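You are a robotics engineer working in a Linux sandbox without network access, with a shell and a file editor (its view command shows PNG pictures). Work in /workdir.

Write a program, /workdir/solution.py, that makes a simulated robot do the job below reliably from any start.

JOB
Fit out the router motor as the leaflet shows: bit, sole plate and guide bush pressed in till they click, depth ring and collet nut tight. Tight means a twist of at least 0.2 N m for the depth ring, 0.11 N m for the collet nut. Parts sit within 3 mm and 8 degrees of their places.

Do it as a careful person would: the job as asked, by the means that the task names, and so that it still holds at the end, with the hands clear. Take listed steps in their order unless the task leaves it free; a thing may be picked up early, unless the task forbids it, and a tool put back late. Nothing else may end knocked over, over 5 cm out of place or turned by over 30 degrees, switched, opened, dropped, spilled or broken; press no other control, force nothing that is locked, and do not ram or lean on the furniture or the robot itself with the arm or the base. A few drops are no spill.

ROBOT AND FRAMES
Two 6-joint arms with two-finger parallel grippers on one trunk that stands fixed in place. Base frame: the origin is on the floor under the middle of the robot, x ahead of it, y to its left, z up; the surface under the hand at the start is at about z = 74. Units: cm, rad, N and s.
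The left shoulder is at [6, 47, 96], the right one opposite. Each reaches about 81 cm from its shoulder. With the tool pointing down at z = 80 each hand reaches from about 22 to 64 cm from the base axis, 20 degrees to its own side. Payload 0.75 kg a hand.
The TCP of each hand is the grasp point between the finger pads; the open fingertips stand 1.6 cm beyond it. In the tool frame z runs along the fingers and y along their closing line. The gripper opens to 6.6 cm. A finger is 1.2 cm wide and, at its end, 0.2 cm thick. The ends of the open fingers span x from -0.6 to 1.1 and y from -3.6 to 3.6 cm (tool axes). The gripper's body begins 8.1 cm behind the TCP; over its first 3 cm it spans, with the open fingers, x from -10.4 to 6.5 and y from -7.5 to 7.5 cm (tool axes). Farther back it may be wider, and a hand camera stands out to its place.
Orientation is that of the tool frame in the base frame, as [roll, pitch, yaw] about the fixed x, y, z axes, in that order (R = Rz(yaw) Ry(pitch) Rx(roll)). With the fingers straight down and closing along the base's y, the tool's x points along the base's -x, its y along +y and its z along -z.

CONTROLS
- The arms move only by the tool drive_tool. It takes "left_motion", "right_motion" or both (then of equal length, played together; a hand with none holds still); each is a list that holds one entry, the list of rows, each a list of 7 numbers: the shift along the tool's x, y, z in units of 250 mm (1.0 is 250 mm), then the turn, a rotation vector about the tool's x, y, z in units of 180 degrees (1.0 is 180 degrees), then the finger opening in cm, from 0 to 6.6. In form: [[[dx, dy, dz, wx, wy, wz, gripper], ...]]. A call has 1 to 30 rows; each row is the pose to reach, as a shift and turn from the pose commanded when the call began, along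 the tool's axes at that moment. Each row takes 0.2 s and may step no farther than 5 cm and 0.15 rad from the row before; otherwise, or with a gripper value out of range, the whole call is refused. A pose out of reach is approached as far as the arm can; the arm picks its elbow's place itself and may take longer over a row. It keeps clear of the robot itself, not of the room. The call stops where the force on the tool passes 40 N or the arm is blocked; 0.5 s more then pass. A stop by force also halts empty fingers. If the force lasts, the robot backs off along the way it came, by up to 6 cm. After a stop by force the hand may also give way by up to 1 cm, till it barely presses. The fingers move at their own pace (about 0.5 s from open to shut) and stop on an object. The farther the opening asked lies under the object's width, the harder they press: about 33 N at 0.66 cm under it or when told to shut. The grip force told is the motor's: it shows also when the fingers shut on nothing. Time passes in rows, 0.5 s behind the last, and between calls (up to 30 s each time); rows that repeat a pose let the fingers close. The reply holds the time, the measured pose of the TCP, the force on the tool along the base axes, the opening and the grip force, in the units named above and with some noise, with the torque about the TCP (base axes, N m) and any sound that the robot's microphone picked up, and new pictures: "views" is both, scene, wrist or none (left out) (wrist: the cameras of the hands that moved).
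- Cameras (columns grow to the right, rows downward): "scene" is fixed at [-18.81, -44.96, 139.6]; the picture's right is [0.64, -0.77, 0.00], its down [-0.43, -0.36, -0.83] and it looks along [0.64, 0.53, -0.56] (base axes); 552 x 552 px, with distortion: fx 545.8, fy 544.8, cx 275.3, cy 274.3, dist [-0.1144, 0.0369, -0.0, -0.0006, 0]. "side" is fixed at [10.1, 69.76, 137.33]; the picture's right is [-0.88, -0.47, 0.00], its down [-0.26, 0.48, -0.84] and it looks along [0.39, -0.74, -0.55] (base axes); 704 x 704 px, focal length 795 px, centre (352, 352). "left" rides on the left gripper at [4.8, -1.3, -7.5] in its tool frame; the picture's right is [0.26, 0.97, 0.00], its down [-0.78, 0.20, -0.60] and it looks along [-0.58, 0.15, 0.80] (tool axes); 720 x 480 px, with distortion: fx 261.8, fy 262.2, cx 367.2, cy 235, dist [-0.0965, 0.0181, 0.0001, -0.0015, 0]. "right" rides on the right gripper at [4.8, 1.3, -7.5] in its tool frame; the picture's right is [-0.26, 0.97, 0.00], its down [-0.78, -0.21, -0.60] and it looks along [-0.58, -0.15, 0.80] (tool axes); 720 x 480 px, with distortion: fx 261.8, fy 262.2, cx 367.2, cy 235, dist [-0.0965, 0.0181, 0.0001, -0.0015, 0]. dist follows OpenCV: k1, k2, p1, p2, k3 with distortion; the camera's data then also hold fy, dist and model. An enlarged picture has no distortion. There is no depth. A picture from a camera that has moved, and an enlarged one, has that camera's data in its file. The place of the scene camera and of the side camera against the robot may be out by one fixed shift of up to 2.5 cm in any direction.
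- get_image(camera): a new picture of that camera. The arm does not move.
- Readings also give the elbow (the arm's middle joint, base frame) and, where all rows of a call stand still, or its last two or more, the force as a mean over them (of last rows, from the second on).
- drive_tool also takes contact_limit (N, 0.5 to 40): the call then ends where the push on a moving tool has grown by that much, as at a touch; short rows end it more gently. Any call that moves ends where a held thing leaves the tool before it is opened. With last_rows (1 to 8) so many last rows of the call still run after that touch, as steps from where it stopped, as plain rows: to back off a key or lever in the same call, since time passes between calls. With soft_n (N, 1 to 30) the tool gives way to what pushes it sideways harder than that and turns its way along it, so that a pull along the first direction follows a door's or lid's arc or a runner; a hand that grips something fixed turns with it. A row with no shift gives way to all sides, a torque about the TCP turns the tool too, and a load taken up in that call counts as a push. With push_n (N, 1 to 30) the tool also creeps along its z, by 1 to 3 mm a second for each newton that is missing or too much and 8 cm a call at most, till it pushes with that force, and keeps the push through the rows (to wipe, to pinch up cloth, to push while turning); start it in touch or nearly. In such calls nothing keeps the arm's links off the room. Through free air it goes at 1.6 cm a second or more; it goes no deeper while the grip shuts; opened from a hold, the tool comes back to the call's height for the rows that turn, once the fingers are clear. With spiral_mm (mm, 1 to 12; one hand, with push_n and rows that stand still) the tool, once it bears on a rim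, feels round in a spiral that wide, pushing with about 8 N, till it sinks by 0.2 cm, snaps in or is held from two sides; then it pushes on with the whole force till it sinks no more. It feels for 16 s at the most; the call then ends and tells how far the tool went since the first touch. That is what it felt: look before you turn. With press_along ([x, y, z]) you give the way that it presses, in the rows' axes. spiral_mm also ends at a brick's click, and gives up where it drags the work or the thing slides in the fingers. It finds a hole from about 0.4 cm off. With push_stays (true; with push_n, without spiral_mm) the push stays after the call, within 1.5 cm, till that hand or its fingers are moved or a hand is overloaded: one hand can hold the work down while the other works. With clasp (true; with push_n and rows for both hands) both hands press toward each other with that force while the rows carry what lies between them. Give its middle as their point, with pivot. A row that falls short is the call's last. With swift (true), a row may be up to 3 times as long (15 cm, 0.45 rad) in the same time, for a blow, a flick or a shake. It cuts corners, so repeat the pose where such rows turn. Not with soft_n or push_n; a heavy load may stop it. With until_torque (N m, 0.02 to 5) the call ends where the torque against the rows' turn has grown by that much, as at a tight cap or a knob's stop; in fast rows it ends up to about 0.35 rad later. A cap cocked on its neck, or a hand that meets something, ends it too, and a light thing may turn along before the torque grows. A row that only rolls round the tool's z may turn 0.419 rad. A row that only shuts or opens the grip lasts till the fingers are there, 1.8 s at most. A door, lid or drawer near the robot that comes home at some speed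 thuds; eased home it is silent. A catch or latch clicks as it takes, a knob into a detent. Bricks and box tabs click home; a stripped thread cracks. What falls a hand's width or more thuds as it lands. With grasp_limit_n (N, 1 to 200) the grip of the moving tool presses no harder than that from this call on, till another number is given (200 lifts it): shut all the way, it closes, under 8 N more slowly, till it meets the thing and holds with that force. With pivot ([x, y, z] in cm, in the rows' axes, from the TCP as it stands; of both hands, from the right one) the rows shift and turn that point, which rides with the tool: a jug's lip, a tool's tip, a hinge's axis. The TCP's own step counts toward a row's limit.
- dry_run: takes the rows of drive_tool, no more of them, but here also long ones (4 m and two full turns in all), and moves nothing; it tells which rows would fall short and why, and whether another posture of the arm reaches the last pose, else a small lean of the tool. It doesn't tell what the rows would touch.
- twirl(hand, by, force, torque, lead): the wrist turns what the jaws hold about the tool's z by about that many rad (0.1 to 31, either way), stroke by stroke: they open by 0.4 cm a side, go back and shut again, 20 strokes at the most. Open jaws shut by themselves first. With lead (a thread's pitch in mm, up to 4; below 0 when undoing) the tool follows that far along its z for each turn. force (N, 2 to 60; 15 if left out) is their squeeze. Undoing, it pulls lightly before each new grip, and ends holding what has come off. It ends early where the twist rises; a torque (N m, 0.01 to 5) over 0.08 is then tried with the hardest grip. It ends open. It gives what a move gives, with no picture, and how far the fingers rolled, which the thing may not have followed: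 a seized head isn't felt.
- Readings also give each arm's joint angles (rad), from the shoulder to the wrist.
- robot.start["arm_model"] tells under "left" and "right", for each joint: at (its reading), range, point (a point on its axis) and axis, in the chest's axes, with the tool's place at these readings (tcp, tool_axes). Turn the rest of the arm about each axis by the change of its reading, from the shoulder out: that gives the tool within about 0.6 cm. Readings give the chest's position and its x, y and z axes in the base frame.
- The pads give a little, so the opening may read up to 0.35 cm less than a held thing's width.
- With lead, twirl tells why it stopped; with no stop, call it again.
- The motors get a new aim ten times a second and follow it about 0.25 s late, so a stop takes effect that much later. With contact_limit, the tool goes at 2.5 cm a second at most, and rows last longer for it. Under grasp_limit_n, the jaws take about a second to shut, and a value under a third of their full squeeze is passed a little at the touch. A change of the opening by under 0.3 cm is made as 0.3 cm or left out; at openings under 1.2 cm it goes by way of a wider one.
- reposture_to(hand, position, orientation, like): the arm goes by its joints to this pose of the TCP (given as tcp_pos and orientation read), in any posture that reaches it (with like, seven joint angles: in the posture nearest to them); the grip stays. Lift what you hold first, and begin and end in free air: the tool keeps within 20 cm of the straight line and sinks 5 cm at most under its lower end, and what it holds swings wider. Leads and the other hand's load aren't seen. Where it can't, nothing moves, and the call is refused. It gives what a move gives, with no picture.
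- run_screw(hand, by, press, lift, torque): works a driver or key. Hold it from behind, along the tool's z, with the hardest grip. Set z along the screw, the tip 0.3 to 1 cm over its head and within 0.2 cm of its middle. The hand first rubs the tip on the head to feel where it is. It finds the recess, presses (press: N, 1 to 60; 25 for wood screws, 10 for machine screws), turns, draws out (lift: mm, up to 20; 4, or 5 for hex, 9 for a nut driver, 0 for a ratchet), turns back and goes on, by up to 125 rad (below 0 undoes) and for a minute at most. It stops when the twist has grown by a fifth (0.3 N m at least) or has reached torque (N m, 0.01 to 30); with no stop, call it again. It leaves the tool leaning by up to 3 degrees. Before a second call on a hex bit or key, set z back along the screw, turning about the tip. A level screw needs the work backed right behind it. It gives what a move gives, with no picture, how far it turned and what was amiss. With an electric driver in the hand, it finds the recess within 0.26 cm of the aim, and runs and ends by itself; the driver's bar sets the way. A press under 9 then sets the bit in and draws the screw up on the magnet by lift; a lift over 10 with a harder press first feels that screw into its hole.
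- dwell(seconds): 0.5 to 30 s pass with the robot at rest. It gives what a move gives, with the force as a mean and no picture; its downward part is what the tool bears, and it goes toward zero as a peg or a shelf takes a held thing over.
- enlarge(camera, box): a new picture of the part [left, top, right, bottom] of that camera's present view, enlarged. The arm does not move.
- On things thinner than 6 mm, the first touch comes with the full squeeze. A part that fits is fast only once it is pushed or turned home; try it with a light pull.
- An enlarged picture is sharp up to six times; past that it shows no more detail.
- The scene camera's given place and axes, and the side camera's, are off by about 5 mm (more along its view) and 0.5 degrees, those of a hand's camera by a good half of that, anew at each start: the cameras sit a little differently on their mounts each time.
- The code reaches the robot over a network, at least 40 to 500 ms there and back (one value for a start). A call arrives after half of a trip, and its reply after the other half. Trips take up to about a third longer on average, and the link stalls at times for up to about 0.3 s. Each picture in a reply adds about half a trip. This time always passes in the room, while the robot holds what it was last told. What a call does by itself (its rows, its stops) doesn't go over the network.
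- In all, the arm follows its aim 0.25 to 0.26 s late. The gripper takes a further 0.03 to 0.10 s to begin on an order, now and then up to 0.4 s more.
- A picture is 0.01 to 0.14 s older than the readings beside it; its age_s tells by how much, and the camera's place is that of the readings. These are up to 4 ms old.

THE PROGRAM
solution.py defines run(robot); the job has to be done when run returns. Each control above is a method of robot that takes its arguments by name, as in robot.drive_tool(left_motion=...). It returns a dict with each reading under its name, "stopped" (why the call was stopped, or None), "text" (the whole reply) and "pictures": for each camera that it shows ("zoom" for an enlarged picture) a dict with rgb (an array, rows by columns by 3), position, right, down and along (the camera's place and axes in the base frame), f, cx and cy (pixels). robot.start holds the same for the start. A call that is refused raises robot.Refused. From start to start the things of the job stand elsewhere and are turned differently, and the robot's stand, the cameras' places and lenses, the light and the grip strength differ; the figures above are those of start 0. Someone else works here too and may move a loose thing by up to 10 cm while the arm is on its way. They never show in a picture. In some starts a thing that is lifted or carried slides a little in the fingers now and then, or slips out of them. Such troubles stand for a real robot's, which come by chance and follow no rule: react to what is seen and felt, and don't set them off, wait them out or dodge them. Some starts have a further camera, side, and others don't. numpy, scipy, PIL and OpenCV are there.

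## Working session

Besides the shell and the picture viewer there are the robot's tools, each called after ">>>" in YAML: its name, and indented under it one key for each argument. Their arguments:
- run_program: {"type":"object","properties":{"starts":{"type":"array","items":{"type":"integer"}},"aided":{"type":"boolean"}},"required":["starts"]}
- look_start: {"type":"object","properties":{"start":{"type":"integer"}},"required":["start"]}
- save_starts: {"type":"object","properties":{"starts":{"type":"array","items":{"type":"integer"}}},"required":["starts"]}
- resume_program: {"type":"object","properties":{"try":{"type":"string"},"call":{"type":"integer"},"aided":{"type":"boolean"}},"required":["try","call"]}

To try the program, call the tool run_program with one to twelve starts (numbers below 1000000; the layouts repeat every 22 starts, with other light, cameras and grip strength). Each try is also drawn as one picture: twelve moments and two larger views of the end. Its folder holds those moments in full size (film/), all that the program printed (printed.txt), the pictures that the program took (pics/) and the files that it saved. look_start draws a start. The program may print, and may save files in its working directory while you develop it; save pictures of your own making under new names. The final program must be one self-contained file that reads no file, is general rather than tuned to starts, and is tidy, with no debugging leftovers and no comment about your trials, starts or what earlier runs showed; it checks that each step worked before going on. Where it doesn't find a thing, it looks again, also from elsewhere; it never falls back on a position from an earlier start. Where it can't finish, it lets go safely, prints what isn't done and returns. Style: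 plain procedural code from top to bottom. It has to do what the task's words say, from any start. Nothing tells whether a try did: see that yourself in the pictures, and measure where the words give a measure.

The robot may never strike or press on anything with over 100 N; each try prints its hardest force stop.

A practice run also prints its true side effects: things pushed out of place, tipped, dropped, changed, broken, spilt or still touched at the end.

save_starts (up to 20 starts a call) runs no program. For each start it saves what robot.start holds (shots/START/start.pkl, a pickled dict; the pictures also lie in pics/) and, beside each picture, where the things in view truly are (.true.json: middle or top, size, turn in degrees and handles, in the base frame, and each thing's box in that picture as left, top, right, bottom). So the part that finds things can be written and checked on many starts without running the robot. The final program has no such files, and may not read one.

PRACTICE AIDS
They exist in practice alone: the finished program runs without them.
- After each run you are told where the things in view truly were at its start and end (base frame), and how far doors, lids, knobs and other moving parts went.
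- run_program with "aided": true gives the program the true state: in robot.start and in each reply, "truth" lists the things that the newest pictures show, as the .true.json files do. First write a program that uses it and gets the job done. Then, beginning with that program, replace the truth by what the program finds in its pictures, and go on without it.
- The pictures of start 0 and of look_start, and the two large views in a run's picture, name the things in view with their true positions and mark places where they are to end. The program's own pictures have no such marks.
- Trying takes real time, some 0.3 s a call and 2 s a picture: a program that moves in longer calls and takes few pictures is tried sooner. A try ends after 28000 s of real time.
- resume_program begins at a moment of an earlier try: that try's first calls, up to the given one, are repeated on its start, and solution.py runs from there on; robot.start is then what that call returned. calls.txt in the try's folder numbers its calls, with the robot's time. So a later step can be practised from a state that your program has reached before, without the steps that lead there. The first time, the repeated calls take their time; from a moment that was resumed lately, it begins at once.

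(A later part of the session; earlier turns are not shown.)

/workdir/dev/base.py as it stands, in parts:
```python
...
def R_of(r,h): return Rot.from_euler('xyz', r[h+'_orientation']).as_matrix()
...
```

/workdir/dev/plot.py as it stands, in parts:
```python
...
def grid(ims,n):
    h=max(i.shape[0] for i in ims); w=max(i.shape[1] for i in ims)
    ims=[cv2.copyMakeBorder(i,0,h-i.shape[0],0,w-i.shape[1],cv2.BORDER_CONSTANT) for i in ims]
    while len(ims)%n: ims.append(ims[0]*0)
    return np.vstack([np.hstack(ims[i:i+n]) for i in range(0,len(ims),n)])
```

View /workdir/tmp/g.png

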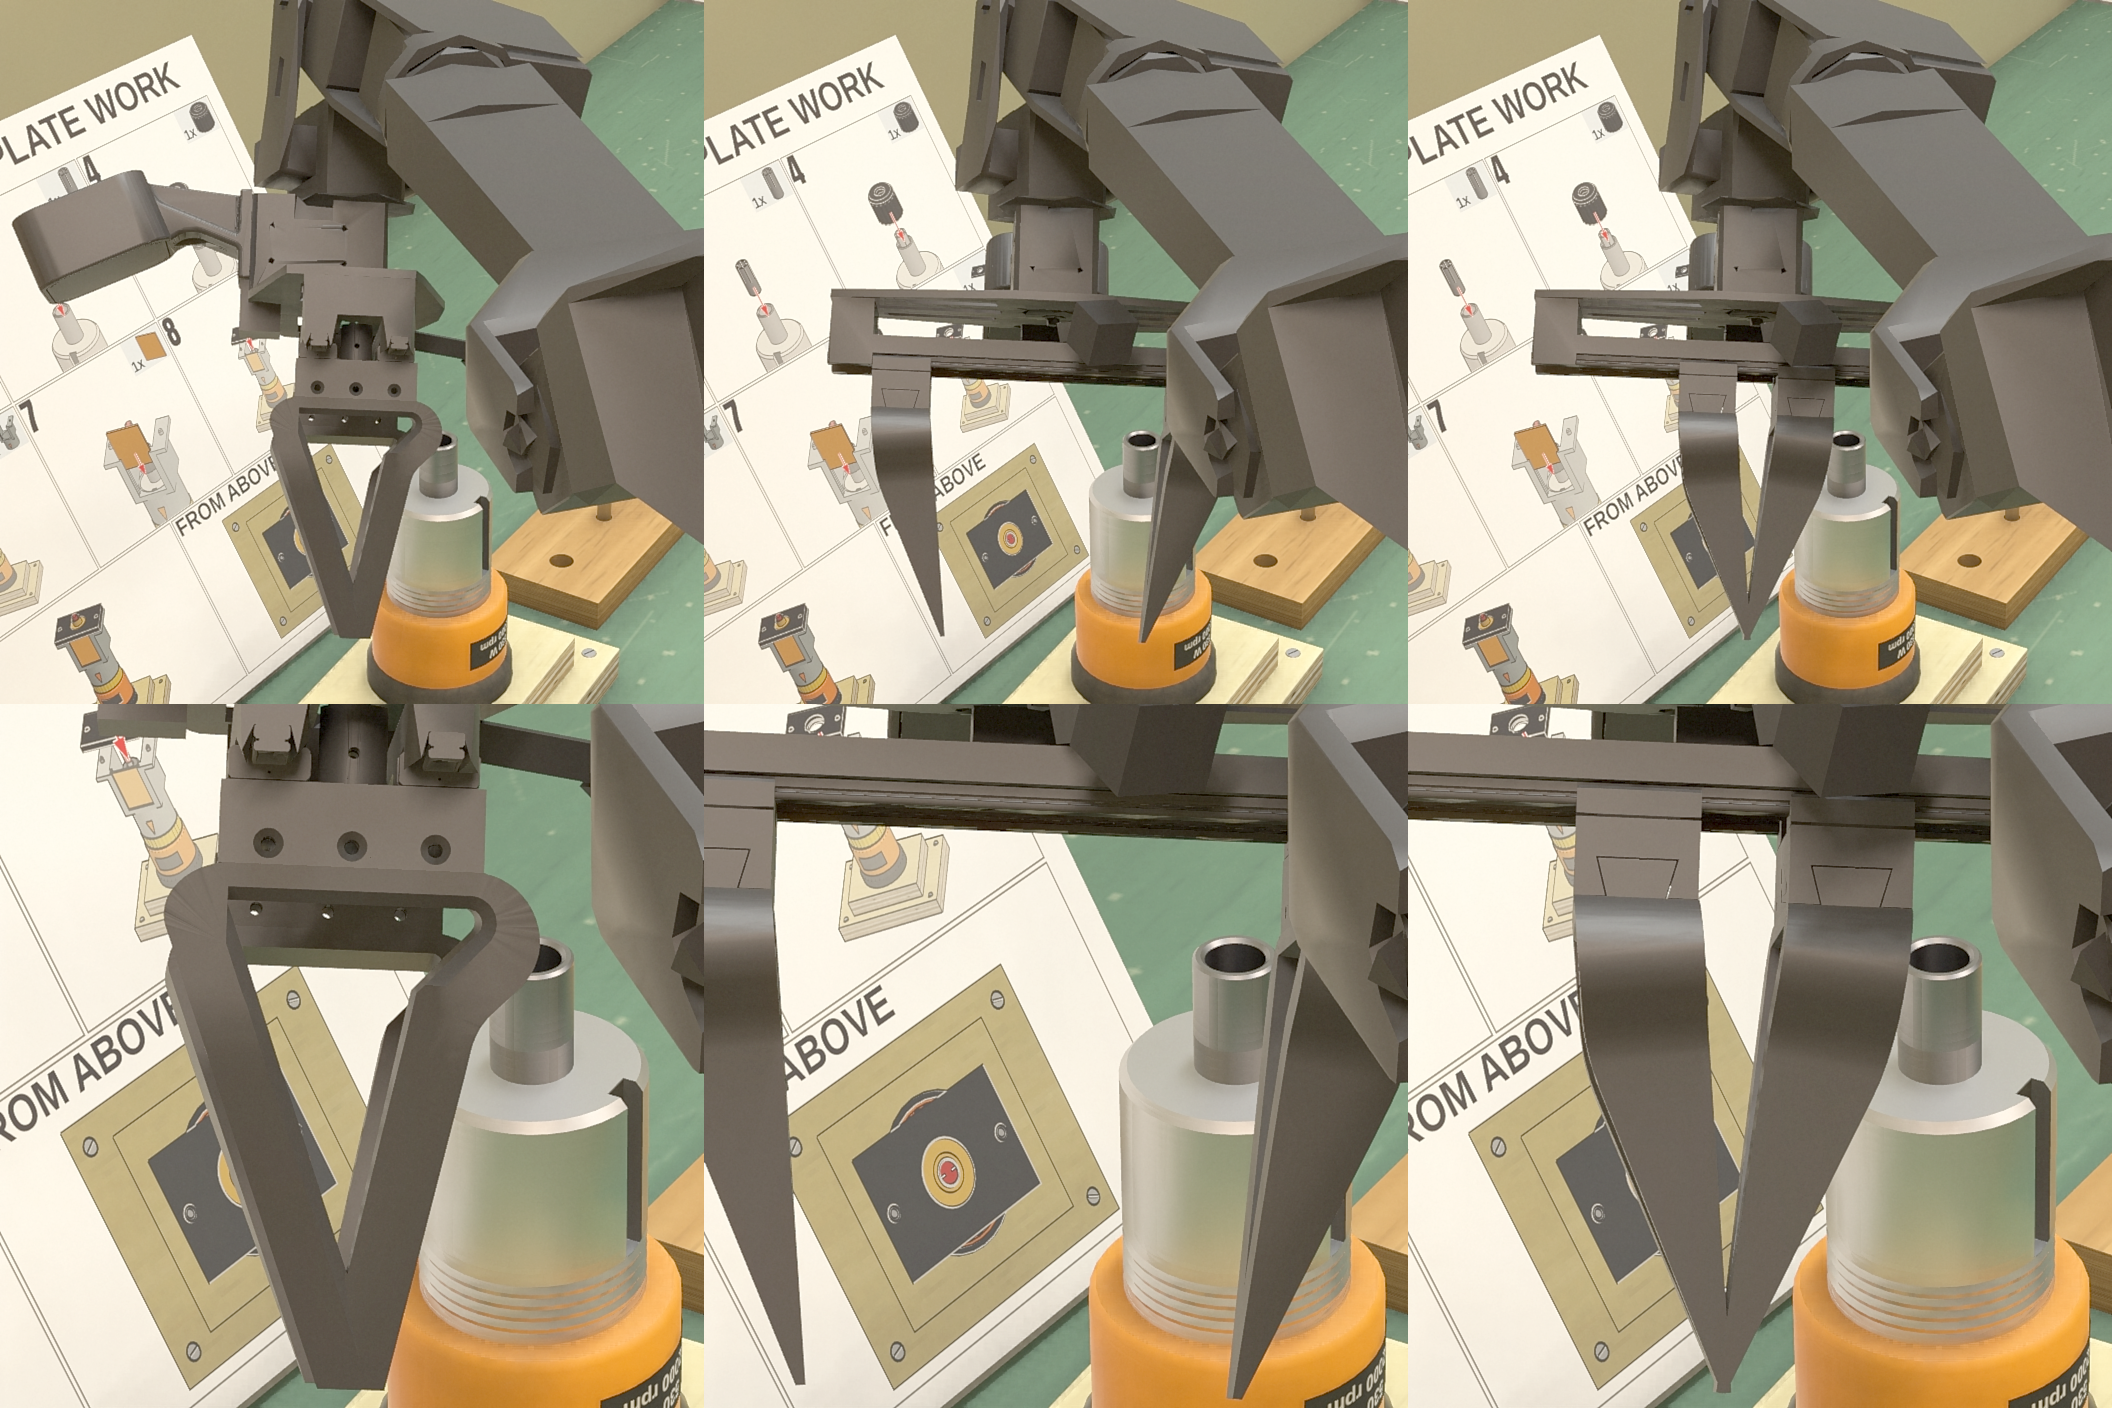

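View /workdir/tmp/a.png

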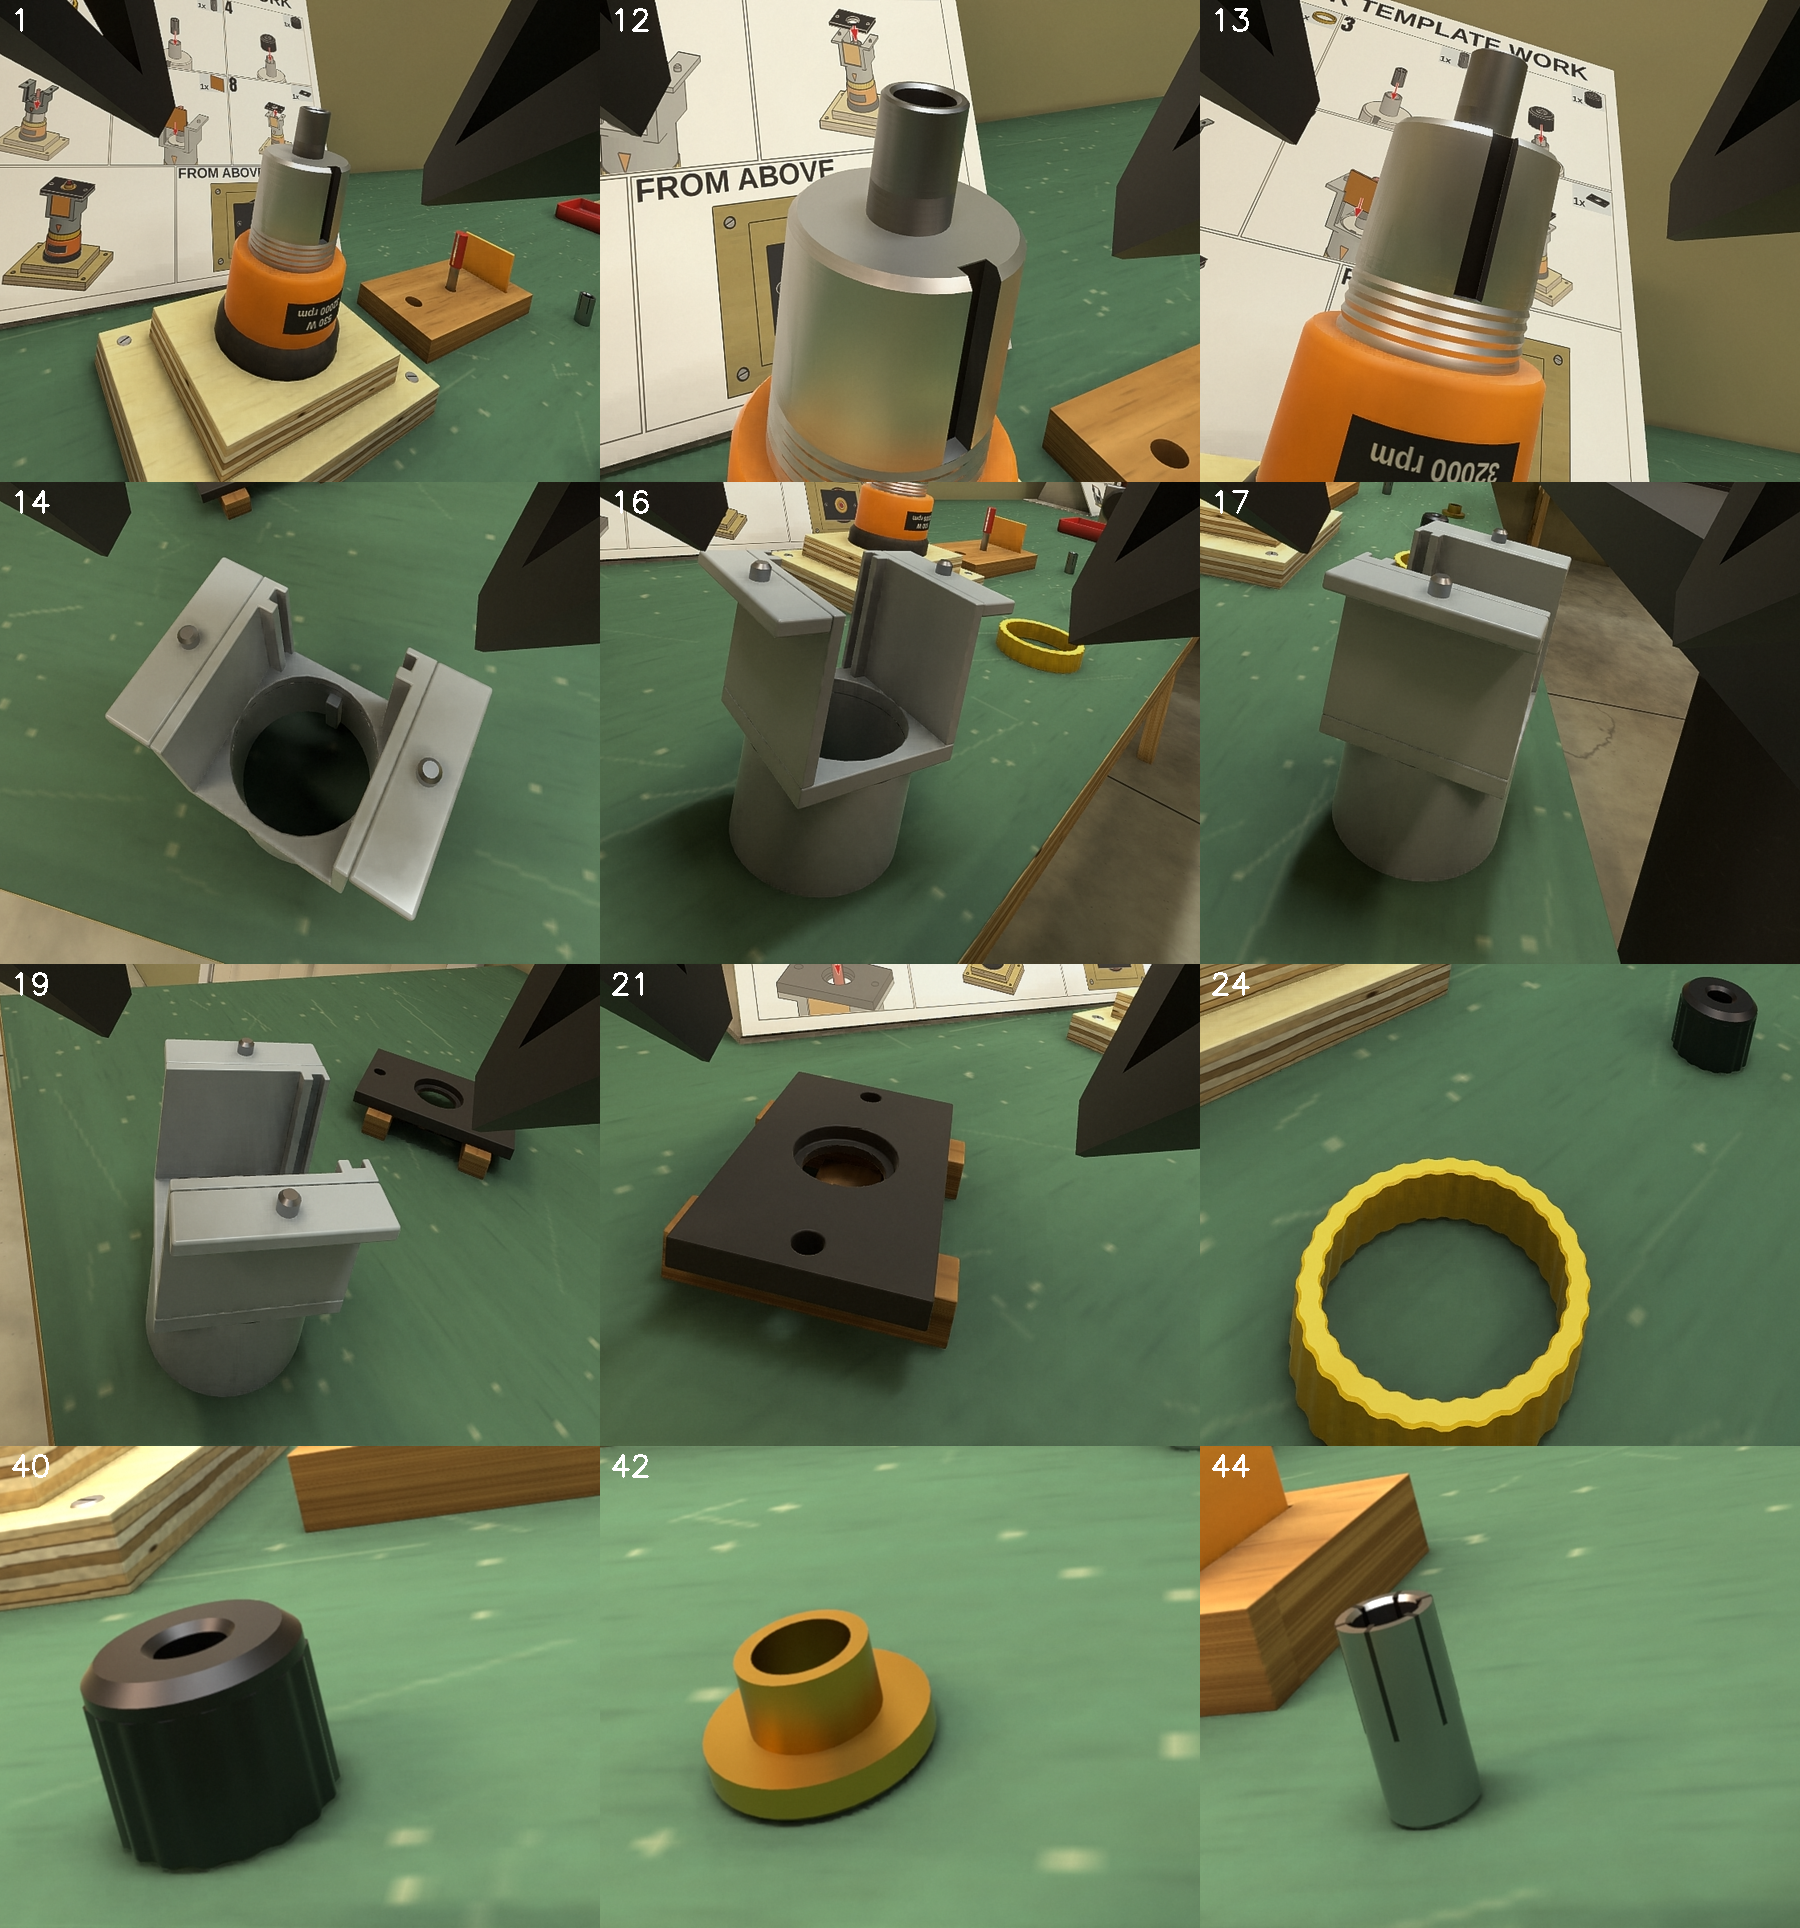

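```bash
cd /workdir; cat > dev/fit.py <<'EOF'
import numpy as np, cv2
from scipy.spatial.transform import Rotation as Rot
def rot(v): return Rot.from_rotvec(v).as_matrix()
def rotvec(R): return Rot.from_matrix(R).as_rotvec()
def frame(p=(0,0,0),R=np.eye(3)):
    T=np.eye(4); T[:3,:3]=R; T[:3,3]=p; return T
def inv(T): return frame(-T[:3,:3].T@T[:3,3],T[:3,:3].T)
def apply(T,P): return np.asarray(P)@T[:3,:3].T+T[:3,3]
def nudge(T,x): return T@frame(x[:3],rot(x[3:]))
def view_of(p):
    u,_,vt=np.linalg.svd(np.array([p['right'],p['down'],p['along']],float).T)
    return dict(T=frame(p['position'],u@vt),f=p['f'],c=np.array([p['cx'],p['cy']]),rgb=p['rgb'],img=cv2.GaussianBlur(p['rgb'].astype(np.float32),(0,0),0.8))
def pixels(v,P):
    X=apply(inv(v['T']),P); return v['f']*X[...,:2]/np.maximum(X[...,2:],1e-3)+v['c']
def line(a,b): return ('line',np.array(a,float),np.array(b,float))
def loop(pts): return [line(a,b) for a,b in zip(pts,pts[1:]+pts[:1])]
def rect(x0,x1,y0,y1,z): return loop([(x0,y0,z),(x1,y0,z),(x1,y1,z),(x0,y1,z)])
def posts(x0,x1,y0,y1,z0,z1): return [line((x,y,z0),(x,y,z1)) for x in (x0,x1) for y in (y0,y1)]
def cuboid(*b): return rect(*b[:5])+rect(*b[:4],b[5])+posts(*b)
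def rim(r,z,x=0,y=0): return ('rim',np.array([x,y,z],float),r)
def flank(r,z0,z1,x=0,y=0): return ('flank',np.array([x,y,z0],float),r,z1-z0)
def box(x0,x1,y0,y1,z0,z1,bore=0): return ('box',np.array([x0,y0,z0],float),np.array([x1,y1,z1],float),bore)
def drum(r,z0,z1,bore=0,x=0,y=0): return ('drum',np.array([x-r,y-r,z0],float),np.array([x+r,y+r,z1],float),bore)
def outline(edges,eye,step,counts=None):
    P,Tn,ids,ns=[],[],[],[]
    for i,e in enumerate(edges):
        if e[0]=='rim':
            n=counts[i] if counts else max(8,int(2*np.pi*e[2]/step)); a=(np.arange(n)+.5)*2*np.pi/n
            P.append(e[1]+e[2]*np.c_[np.cos(a),np.sin(a),0*a]); Tn.append(np.c_[-np.sin(a),np.cos(a),0*a]); ids+=[i]*n; ns.append(n); continue
        if e[0]=='line': segs=[(e[1],e[2])]
        else:
            d=eye[:2]-e[1][:2]; a0=np.arctan2(d[1],d[0]); h=np.arccos(min(1,e[2]/np.hypot(*d)))
            segs=[(e[1]+e[2]*np.array([np.cos(a),np.sin(a),0])) for a in (a0-h,a0+h)]; segs=[(s,s+[0,0,e[3]]) for s in segs]
        for a,b in segs:
            L=np.linalg.norm(b-a); n=counts[i] if counts else max(1,int(L/step)); t=(np.arange(n)+1)/(n+1)
            P.append(a+t[:,None]*(b-a)); Tn.append(np.tile((b-a)/L,(n,1))); ids+=[i]*n
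        ns.append(n)
    return np.vstack(P),np.vstack(Tn),np.array(ids),ns
def round_span(o,d,r):
    a=(d[:,:2]**2).sum(1)+1e-12; b=(o[:,:2]*d[:,:2]).sum(1); disc=b*b-a*((o[:,:2]**2).sum(1)-r*r)
    s=np.sqrt(np.maximum(disc,0)); return (-b-s)/a,(-b+s)/a
def blocked(solids,P,eye,slack=0.03):
    d=eye-P; L=np.linalg.norm(d,axis=1); d=d/L[:,None]; d=np.where(np.abs(d)<1e-9,1e-9,d); out=np.zeros(len(P),bool)
    for kind,lo,hi,bore in solids:
        ta,tb=(lo+slack-P)/d,(hi-slack-P)/d
        t0=np.maximum(np.minimum(ta,tb).max(1),0); t1=np.minimum(np.maximum(ta,tb).min(1),L)
        if kind=='drum':
            a,b=round_span(P-(lo+hi)/2,d,(hi[0]-lo[0])/2-slack); t0=np.maximum(t0,a); t1=np.minimum(t1,b)
        hit=t1>t0+1e-6
        if bore:
            a,b=round_span(P,d,bore+slack); hit&=(t0<a)|(t1>b)
        out|=hit
    return out
def visible_edges(v,model,T,others=(),gap=5,counts=None):
    eye=apply(inv(T),v['T'][:3,3]); step=gap*np.linalg.norm(eye-model['mid'])/v['f']
    P,Tn,ids,ns=outline(model['edges'],eye,step,counts)
    W=apply(T,P); uv=pixels(v,W); t=pixels(v,apply(T,P+0.01*Tn))-uv; tl=np.linalg.norm(t,axis=1); t/=tl[:,None]+1e-12
    h,w=v['img'].shape[:2]
    ok=(uv>3).all(1)&(uv<[w-4,h-4]).all(1)&(tl>0.002*gap/step)&~blocked(model['solids'],P,eye)
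    for solids,To in others: ok&=~blocked(solids,apply(inv(To),W),apply(inv(To),v['T'][:3,3]),-0.02)
    return P,uv,np.c_[-t[:,1],t[:,0]],ids,ns,ok
def profiles(v,uv,n,reach):
    s=np.arange(-reach-2,reach+3); t=np.c_[n[:,1],-n[:,0]]; prof=0
    for k in (-1.5,0,1.5):
        m=(uv[:,None]+s[None,:,None]*n[:,None]+k*t[:,None]).astype(np.float32)
        prof=prof+cv2.remap(v['img'],m[...,0],m[...,1],cv2.INTER_LINEAR,borderMode=cv2.BORDER_REPLICATE)/3
    g=np.linalg.norm(prof[:,2:]-prof[:,:-2],axis=2)/2
    a,b,c=g[:,:-2],g[:,1:-1],g[:,2:]; peak=(b>=a)&(b>c)
    pos=s[2:-2]+np.where(peak,0.5*(a-c)/np.minimum(a-2*b+c,-1e-6),0)
    return pos,peak*b*b/(b*b+36)
def match(pos,wt,pred,sig):
    k=wt*np.exp(-0.5*((pos-pred[:,None])/sig)**2); s=k.sum(1)
    return (k*pos).sum(1)/(s+1e-9), s/(s+0.15)
def fit(views,model,T,sd,reach=16,others=(),pivot=None):
    pivot=frame(model['mid'] if pivot is None else pivot); T0=T@pivot; x=np.zeros(6); W0=np.diag(1/np.asarray(sd,float)**2)
    sig=reach/2
    while True:
        T=nudge(T0,x)@inv(pivot); rows=[]
        for v in views:
            P,uv,n,_,_,ok=visible_edges(v,model,T,others); P,uv,n=P[ok],uv[ok],n[ok]
            if len(P)<3: continue
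            J=np.stack([((pixels(v,apply(nudge(T0,x+1e-4*e)@inv(pivot),P))-uv)*n).sum(1)/1e-4 for e in np.eye(6)],1)
            rows.append((J,*profiles(v,uv,n,int(2*sig)+2)))
        if not rows: return T,0.,np.linalg.inv(W0)
        J,pos,wt=[np.vstack(a) for a in zip(*rows)]; dx=np.zeros(6)
        for _ in range(5):
            tgt,w=match(pos,wt,J@dx,sig); A=J.T*w/(8*max(sig,1)**2)
            dx=np.linalg.solve(A@J+W0,A@tgt-W0@x)
        x+=dx
        if sig<=1: break
        sig=max(1,sig*0.7)
    return nudge(T0,x)@inv(pivot),float(w.mean()),np.linalg.inv(A@J+W0)
def slide(v,model,T,reach,others=()):
    P,uv,n,_,_,ok=visible_edges(v,model,T,others,gap=7); uv,n=uv[ok],n[ok]
    if len(uv)<3: return T,0.
    if 'grad' not in v:
        im=cv2.pyrDown(v['img']); gx,gy=cv2.Sobel(im,-1,1,0)/8,cv2.Sobel(im,-1,0,1)/8; v['grad']=[]
        for a in np.arange(8)*np.pi/8:
            g=np.linalg.norm(gx*np.cos(a)+gy*np.sin(a),axis=2); o=np.linalg.norm(gy*np.cos(a)-gx*np.sin(a),axis=2)
            g=np.maximum(g-1.2*o,0); v['grad'].append(cv2.GaussianBlur((g/(g+8)).astype(np.float32),(0,0),1.2))
    r=int(reach/2); pad=[cv2.copyMakeBorder(g,r+1,r+1,r+1,r+1,cv2.BORDER_CONSTANT) for g in v['grad']]
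    acc=np.zeros((2*r+1,2*r+1),np.float32)
    for (a,b),k in zip(np.round(uv/2).astype(int),np.round(np.arctan2(n[:,1],n[:,0])/(np.pi/8)).astype(int)%8): acc+=pad[k][b+1:b+2*r+2,a+1:a+2*r+2]
    j,i=np.unravel_index(acc.argmax(),acc.shape)
    c=apply(inv(v['T']),apply(T,model['mid'])); d=v['T'][:3,:3]@np.array([i-r,j-r,0])*2*c[2]/v['f']
    return frame(d)@T,float(acc.max()/len(uv))
def draw(v,model,T,others=(),im=None,scale=1):
    if im is None: im=cv2.resize(v['rgb'][:,:,::-1],None,fx=scale,fy=scale,interpolation=cv2.INTER_CUBIC)
    P,uv,n,_,_,ok=visible_edges(v,model,T,others); uv,n=uv[ok],n[ok]
    if len(uv):
        tg,w=match(*profiles(v,uv,n,4),np.zeros(len(uv)),1.0)
        for p,k in zip(uv,w): cv2.circle(im,tuple(int(a) for a in ((p+.5)*scale-.5)*16),18,(0,255,0) if k>.5 else (255,0,255),-1,cv2.LINE_AA,4)
    return im
EOF
cat > dev/models.py <<'EOF'
from fit import *
PAR=dict(
jig=dict(lx=6.,ly=8.,h1=1.65,ux=4.5,uy=5.5,h2=3.15,sx=4.8,sy=6.8,sr=0.4,rb=3.5,hb=4.6,ro=3.2,ho=8.0,rm=2.4,hm=13.8,ch=0.15,gw=0.4,g0=9.8,rs=0.85,hs=16.4,ri=0.68),
base=dict(ro=2.75,ri=2.45,h1=4.2,h2=4.6,x0=-3.2,x1=2.6,wi=2.7,wo=3.1,fy=4.5,hf=9.1,ht=9.6,py=3.6,pr=0.25,ph=10.0,s0=-2.95,s1=-2.55,s2=-2.3,sy=2.3,px0=-3.2,px1=2.6),
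sole=dict(x0=-2.9,x1=2.9,y=4.5,h=0.8,r1=1.5,r2=1.25,hb=0.4,py=3.6,pr=0.35),
ring=dict(ro=2.85,ri=2.45,h=1.4),
nut=dict(ro=1.3,h=2.2,h1=1.95,r1=1.25,rt=1.05,ri=0.55),
collet=dict(r=0.56,h=2.6,ri=0.5),
bush=dict(r=1.45,h1=0.4,rc=0.85,ri=0.65,h=1.4),
bit=dict(rs=0.4,r=0.5,h1=3.6,h=6.4),
shield=dict(w=2.3,t=0.15,h=4.8),
block=dict(x=3.5,y=7.5,h=1.8,hy=5.,hr=0.65))
def jig(lx,ly,h1,ux,uy,h2,sx,sy,sr,rb,hb,ro,ho,rm,hm,ch,gw,g0,rs,hs,ri):
    gx=-np.sqrt(rm*rm-gw*gw)
    e=rect(-lx,lx,-ly,ly,h1)+rect(-lx,lx,-ly,ly,0)+posts(-lx,lx,-ly,ly,0,h1)+rect(-ux,ux,-uy,uy,h2)+posts(-ux,ux,-uy,uy,h1,h2)
    e+=[rim(sr,h1,a*sx,b*sy) for a in (1,-1) for b in (1,-1)]+[rim(rb,h2),flank(rb,h2,hb-.1),flank(ro,hb,ho-.3),flank(rm,g0,hm-ch),rim(rm,hm-ch),rim(rm-ch,hm),flank(rs,hm,hs-.1),rim(rs,hm),rim(ri,hs)]
    e+=[line((gx,s*gw,g0),(gx,s*gw,hm-ch)) for s in (1,-1)]
    return dict(edges=e,mid=np.array([0,0,8.]),solids=[box(-lx,lx,-ly,ly,0,h1),box(-ux,ux,-uy,uy,0,h2),drum(rb,h2,hb),drum(ro,hb,ho),drum(rm,ho,hm-ch),drum(rm-ch,ho,hm),drum(rs,hm,hs)])
def base(ro,ri,h1,h2,x0,x1,wi,wo,fy,hf,ht,py,pr,ph,s0,s1,s2,sy,px0,px1):
    e=[rim(ro,0),flank(ro,0,h1),rim(ri,h2)]+[line((x,-w,z),(x,w,z)) for x in (px0,px1) for z,w in((h1,wo),(h2,wi))]
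    so=[drum(ro,0,h1,ri),box(px0,px1,-wo,wo,h1,h2,ri)]
    for s in (1,-1):
        e+=[line((x,s*a,ht),(x,s*fy,ht)) for x,a in ((x0,sy),(x1,wi))]+[line((x,s*wo,hf),(x,s*fy,hf)) for x in (x0,x1)]+[line((x0,s*fy,z),(x1,s*fy,z)) for z in (hf,ht)]
        e+=[line((x,s*fy,hf),(x,s*fy,ht)) for x in (x0,x1)]+[line((x,s*wo,h1),(x,s*wo,hf)) for x in (x0,x1)]+[line((px0,s*wo,h1),(px1,s*wo,h1))]
        e+=[line((s2,s*wi,ht),(x1,s*wi,ht)),line((x1,s*wi,h2),(x1,s*wi,ht)),line((s2,s*wi,h2),(x1,s*wi,h2))]
        e+=[line((x,s*sy,h2),(x,s*sy,ht)) for x in (x0,s0,s1,s2)]+[line((x,s*sy,ht),(x,s*wi,ht)) for x in (s0,s1,s2)]
        e+=[rim(pr,ht,0,s*py),flank(pr,ht,ph-.1,0,s*py),rim(pr*.6,ph,0,s*py)]
        Y=lambda a,b:sorted((s*a,s*b))
        so+=[box(x0,x1,*Y(wi,wo),h1,ht),box(x0,x1,*Y(wi,fy),hf,ht),box(x0,s0,*Y(sy,wo),h2,ht),box(s1,s2,*Y(sy,wo),h2,ht),drum(pr,ht,ph-.1,0,0,s*py)]
    return dict(edges=e,solids=so,mid=np.array([0,0,6.]))
def sole(x0,x1,y,h,r1,r2,hb,py,pr):
    return dict(edges=cuboid(x0,x1,-y,y,0,h)+[rim(r1,h),rim(r2,hb),rim(r2,0),rim(pr,h,0,py),rim(pr,h,0,-py)],solids=[box(x0,x1,-y,y,0,hb,r2),box(x0,x1,-y,y,hb-.1,h,r1)],mid=np.array([0,0,h/2]))
def ring(ro,ri,h): return dict(edges=[rim(ro,0),rim(ro,h),rim(ri,0),rim(ri,h),flank(ro,0,h)],solids=[drum(ro,0,h,ri)],mid=np.array([0,0,h/2]))
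def nut(ro,h,h1,r1,rt,ri): return dict(edges=[rim(ro,0),flank(ro,0,h1),rim(r1,h1),rim(rt,h),rim(ri,h)],solids=[drum(r1,0,h1),drum(ro,0,h1-.15),drum(rt,0,h)],mid=np.array([0,0,h/2]))
def collet(r,h,ri): return dict(edges=[rim(r,0),rim(r,h),flank(r,0,h)],solids=[drum(r,0,h)],mid=np.array([0,0,h/2]))
def bush(r,h1,rc,ri,h): return dict(edges=[rim(r,0),rim(r,h1),flank(r,0,h1),rim(rc,h1),flank(rc,h1,h),rim(rc,h),rim(ri,h)],solids=[drum(r,0,h1,ri),drum(rc,0,h,ri)],mid=np.array([0,0,h/2]))
def bit(rs,r,h1,h): return dict(edges=[flank(rs,0,h1),rim(rs,0),rim(r,h1),flank(r,h1,h),rim(r,h)],solids=[drum(rs,0,h1),drum(r,h1,h)],mid=np.array([0,0,h/2]))
def shield(w,t,h): return dict(edges=cuboid(-t,t,-w,w,0,h),solids=[box(-t,t,-w,w,0,h)],mid=np.array([0,0,h/2]))
def block(x,y,h,hy,hr): return dict(edges=cuboid(-x,x,-y,y,0,h)+[rim(hr,h,0,hy)],solids=[box(-x,x,-y,y,0,h)],mid=np.array([0,0,h/2]))
def M(n,**kw): return globals()[n](**{**PAR[n],**kw})
EOF
cat > dev/ba.py <<'EOF'
from models import *
from base import Rz,D,R_of
import pickle
from plot import grid
from scipy.optimize import least_squares
def fingers(r,h):
    g=r[h+'_opening']/2; T=frame(r[h+'_tcp_pos'],R_of(r,h)); so=[]
    for s in (1,-1):
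        for z0,z1,w,t in ((0.6,1.75,1.0,.6),(-1,.6,1.4,1.1),(-3,-1,1.9,1.8),(-8,-3,3.1,2.7)): so.append(box(-w,w,*sorted((s*(g-.1),s*(g+t))),z0,z1))
    return (so,T)
def bundle(name,views,Ts,free,others,rounds=(3,2,1.5,1,1,1),prior=0.15):
    par=dict(PAR[name]); p0=np.array([par[k] for k in free])
    for sig in rounds:
        m=M(name,**par); data=[]
        for v,T,o in zip(views,Ts,others):
            P,uv,n,ids,ns,ok=visible_edges(v,m,T,o)
            tg,w=match(*profiles(v,uv[ok],n[ok],int(2*sig)+2),np.zeros(ok.sum()),sig)
            data.append((ns,ok,uv[ok]+tg[:,None]*n[ok],n[ok],np.sqrt(w)))
        def res(v,T,d,m):
            P=outline(m['edges'],apply(inv(T),v['T'][:3,3]),1,d[0])[0][d[1]]
            return ((pixels(v,apply(T,P))-d[2])*d[3]).sum(1)*d[4]
        k=len(free); N=k+6*len(views); H=np.zeros((N,N)); b=np.zeros(N); ms=[M(name,**{**par,f:par[f]+1e-4}) for f in free]; rs=[]
        for i,(v,T,d) in enumerate(zip(views,Ts,data)):
            r=res(v,T,d,m); rs.append(r)
            J=np.stack([(res(v,T,d,mm)-r)/1e-4 for mm in ms]+[(res(v,nudge(T,1e-5*e),d,m)-r)/1e-5 for e in np.eye(6)],1)
            ix=np.r_[:k,k+6*i:k+6*i+6]; H[np.ix_(ix,ix)]+=J.T@J+np.diag([0]*k+[1,1,1,100,100,100]); b[ix]+=J.T@r
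        H[:k,:k]+=np.eye(k)/prior**2; b[:k]+=(np.array([par[f] for f in free])-p0)/prior**2
        x=-np.linalg.solve(H,b)
        for f,a in zip(free,x): par[f]=float(par[f]+a)
        Ts=[nudge(T,x[k+6*i:k+6*i+6]) for i,T in enumerate(Ts)]
    sd=np.sqrt(np.diag(np.linalg.inv(H)))[:k]
    print(name,'rms %.2f'%np.sqrt(np.mean(np.concatenate(rs)**2)),'support %.2f'%np.mean(np.concatenate([d[4]**2 for d in data])),' '.join('%s=%.3f(%.0f)'%(f,par[f],s*1000) for f,s in zip(free,sd)))
    return par,Ts
EOF
cat > tmp/t.py <<'EOF'
import sys,time; sys.path.insert(0,'dev')
from ba import *
S=pickle.load(open('runs/008_start0/shots.pkl','rb'))
V=[];Ts=[];O=[];ix=[]
m=M('jig'); t0=time.time()
for i,s in enumerate(S):
    if s['tag'] in('jig','motor'):
        v=view_of(s['pic']); o=[fingers(s['r'],s['h'])]
        T,sc=slide(v,m,frame([47.4,.5,74]),80,o); T,q,C=fit([v],m,T,[2,2,2,.1,.1,.1],24,o)
        V.append(v);Ts.append(T);O.append(o);ix.append(i)
print(time.time()-t0)
par,Ts=bundle('jig',V,Ts,[k for k in PAR['jig'] if k!='ly'],O,(4,3,3,2,2,1.5,1.5,1,1,1))
m=M('jig',**par)
for i,T in zip(ix,Ts): print(i,T[:3,3].round(2),np.degrees(rotvec(T[:3,:3])).round(2))
cv2.imwrite('tmp/a.png',grid([draw(V[i],m,Ts[i],O[i],scale=1.4)[::-1,::-1] for i in (0,4,12,13)],2))
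EOF
python3 tmp/t.py
```

```text
2.547358751296997
jig rms 0.47 support 0.79 lx=6.013(2) h1=1.483(4) ux=4.611(2) uy=5.592(2) h2=3.279(4) sx=4.797(4) sy=6.906(4) sr=0.371(3) rb=3.499(2) hb=4.600(150) ro=3.192(2) ho=8.000(150) rm=2.446(2) hm=13.720(6) ch=0.186(1) gw=0.349(2) g0=9.800(150) rs=0.869(2) hs=16.328(7) ri=0.721(4)
0 [46.71 -1.01 74.36] [-1.77  2.19  0.66]
1 [48.36  0.31 74.31] [-1.11  0.79  2.84]
2 [49.8   1.62 74.18] [-1.6  -2.62  3.33]
3 [46.28 -0.26 73.41] [-0.59  2.77  0.89]
4 [46.73  1.2  72.6 ] [0.89 3.01 2.2 ]
5 [46.7   1.43 72.1 ] [1.67 3.44 2.28]
6 [47.93 -1.4  75.36] [-2.98  0.91  1.23]
7 [49.67  0.01 76.18] [-3.34 -1.19  2.61]
8 [50.76  0.78 75.51] [ 2.99 -1.06  4.95]
9 [47.26 -0.51 74.11] [-1.41  1.65  1.52]
10 [45.87 -1.24 73.92] [-1.49  2.66 -0.26]
11 [49.79  0.28 75.2 ] [-1.67 -0.31  3.43]
12 [47.45 -0.45 74.34] [-1.63  1.51  1.36]
13 [48.19  1.47 73.51] [0.5  1.29 3.53]
25 [48.42 -1.39 73.95] [-2.55 -2.61  3.72]
26 [47.94 -0.69 74.1 ] [-2.79 -3.13  3.36]
27 [47.03  0.22 74.01] [-2.21 -2.82  3.27]
28 [48.55 -1.15 74.48] [-2.81 -2.28  3.31]
29 [48.34 -0.56 75.09] [-2.98 -1.8   2.82]
30 [48.07 -0.65 75.51] [-2.9  -1.32  1.89]
31 [47.65 -1.09 73.43] [-2.12 -2.81  3.78]
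32 [46.79 -0.67 73.12] [-1.28 -2.99  3.43]
33 [46.57 -0.25 73.39] [-1.56 -3.12  2.93]
34 [48.26 -1.05 74.05] [-2.77 -3.08  3.28]
35 [48.69 -1.59 74.17] [-2.59 -2.26  3.36]
36 [47.3  -0.56 73.5 ] [-2.61 -3.17  3.17]
37 [48.26 -1.18 74.  ] [-2.7  -2.98  3.56]
38 [47.67 -0.12 74.47] [-3.07 -1.87  3.12]
```

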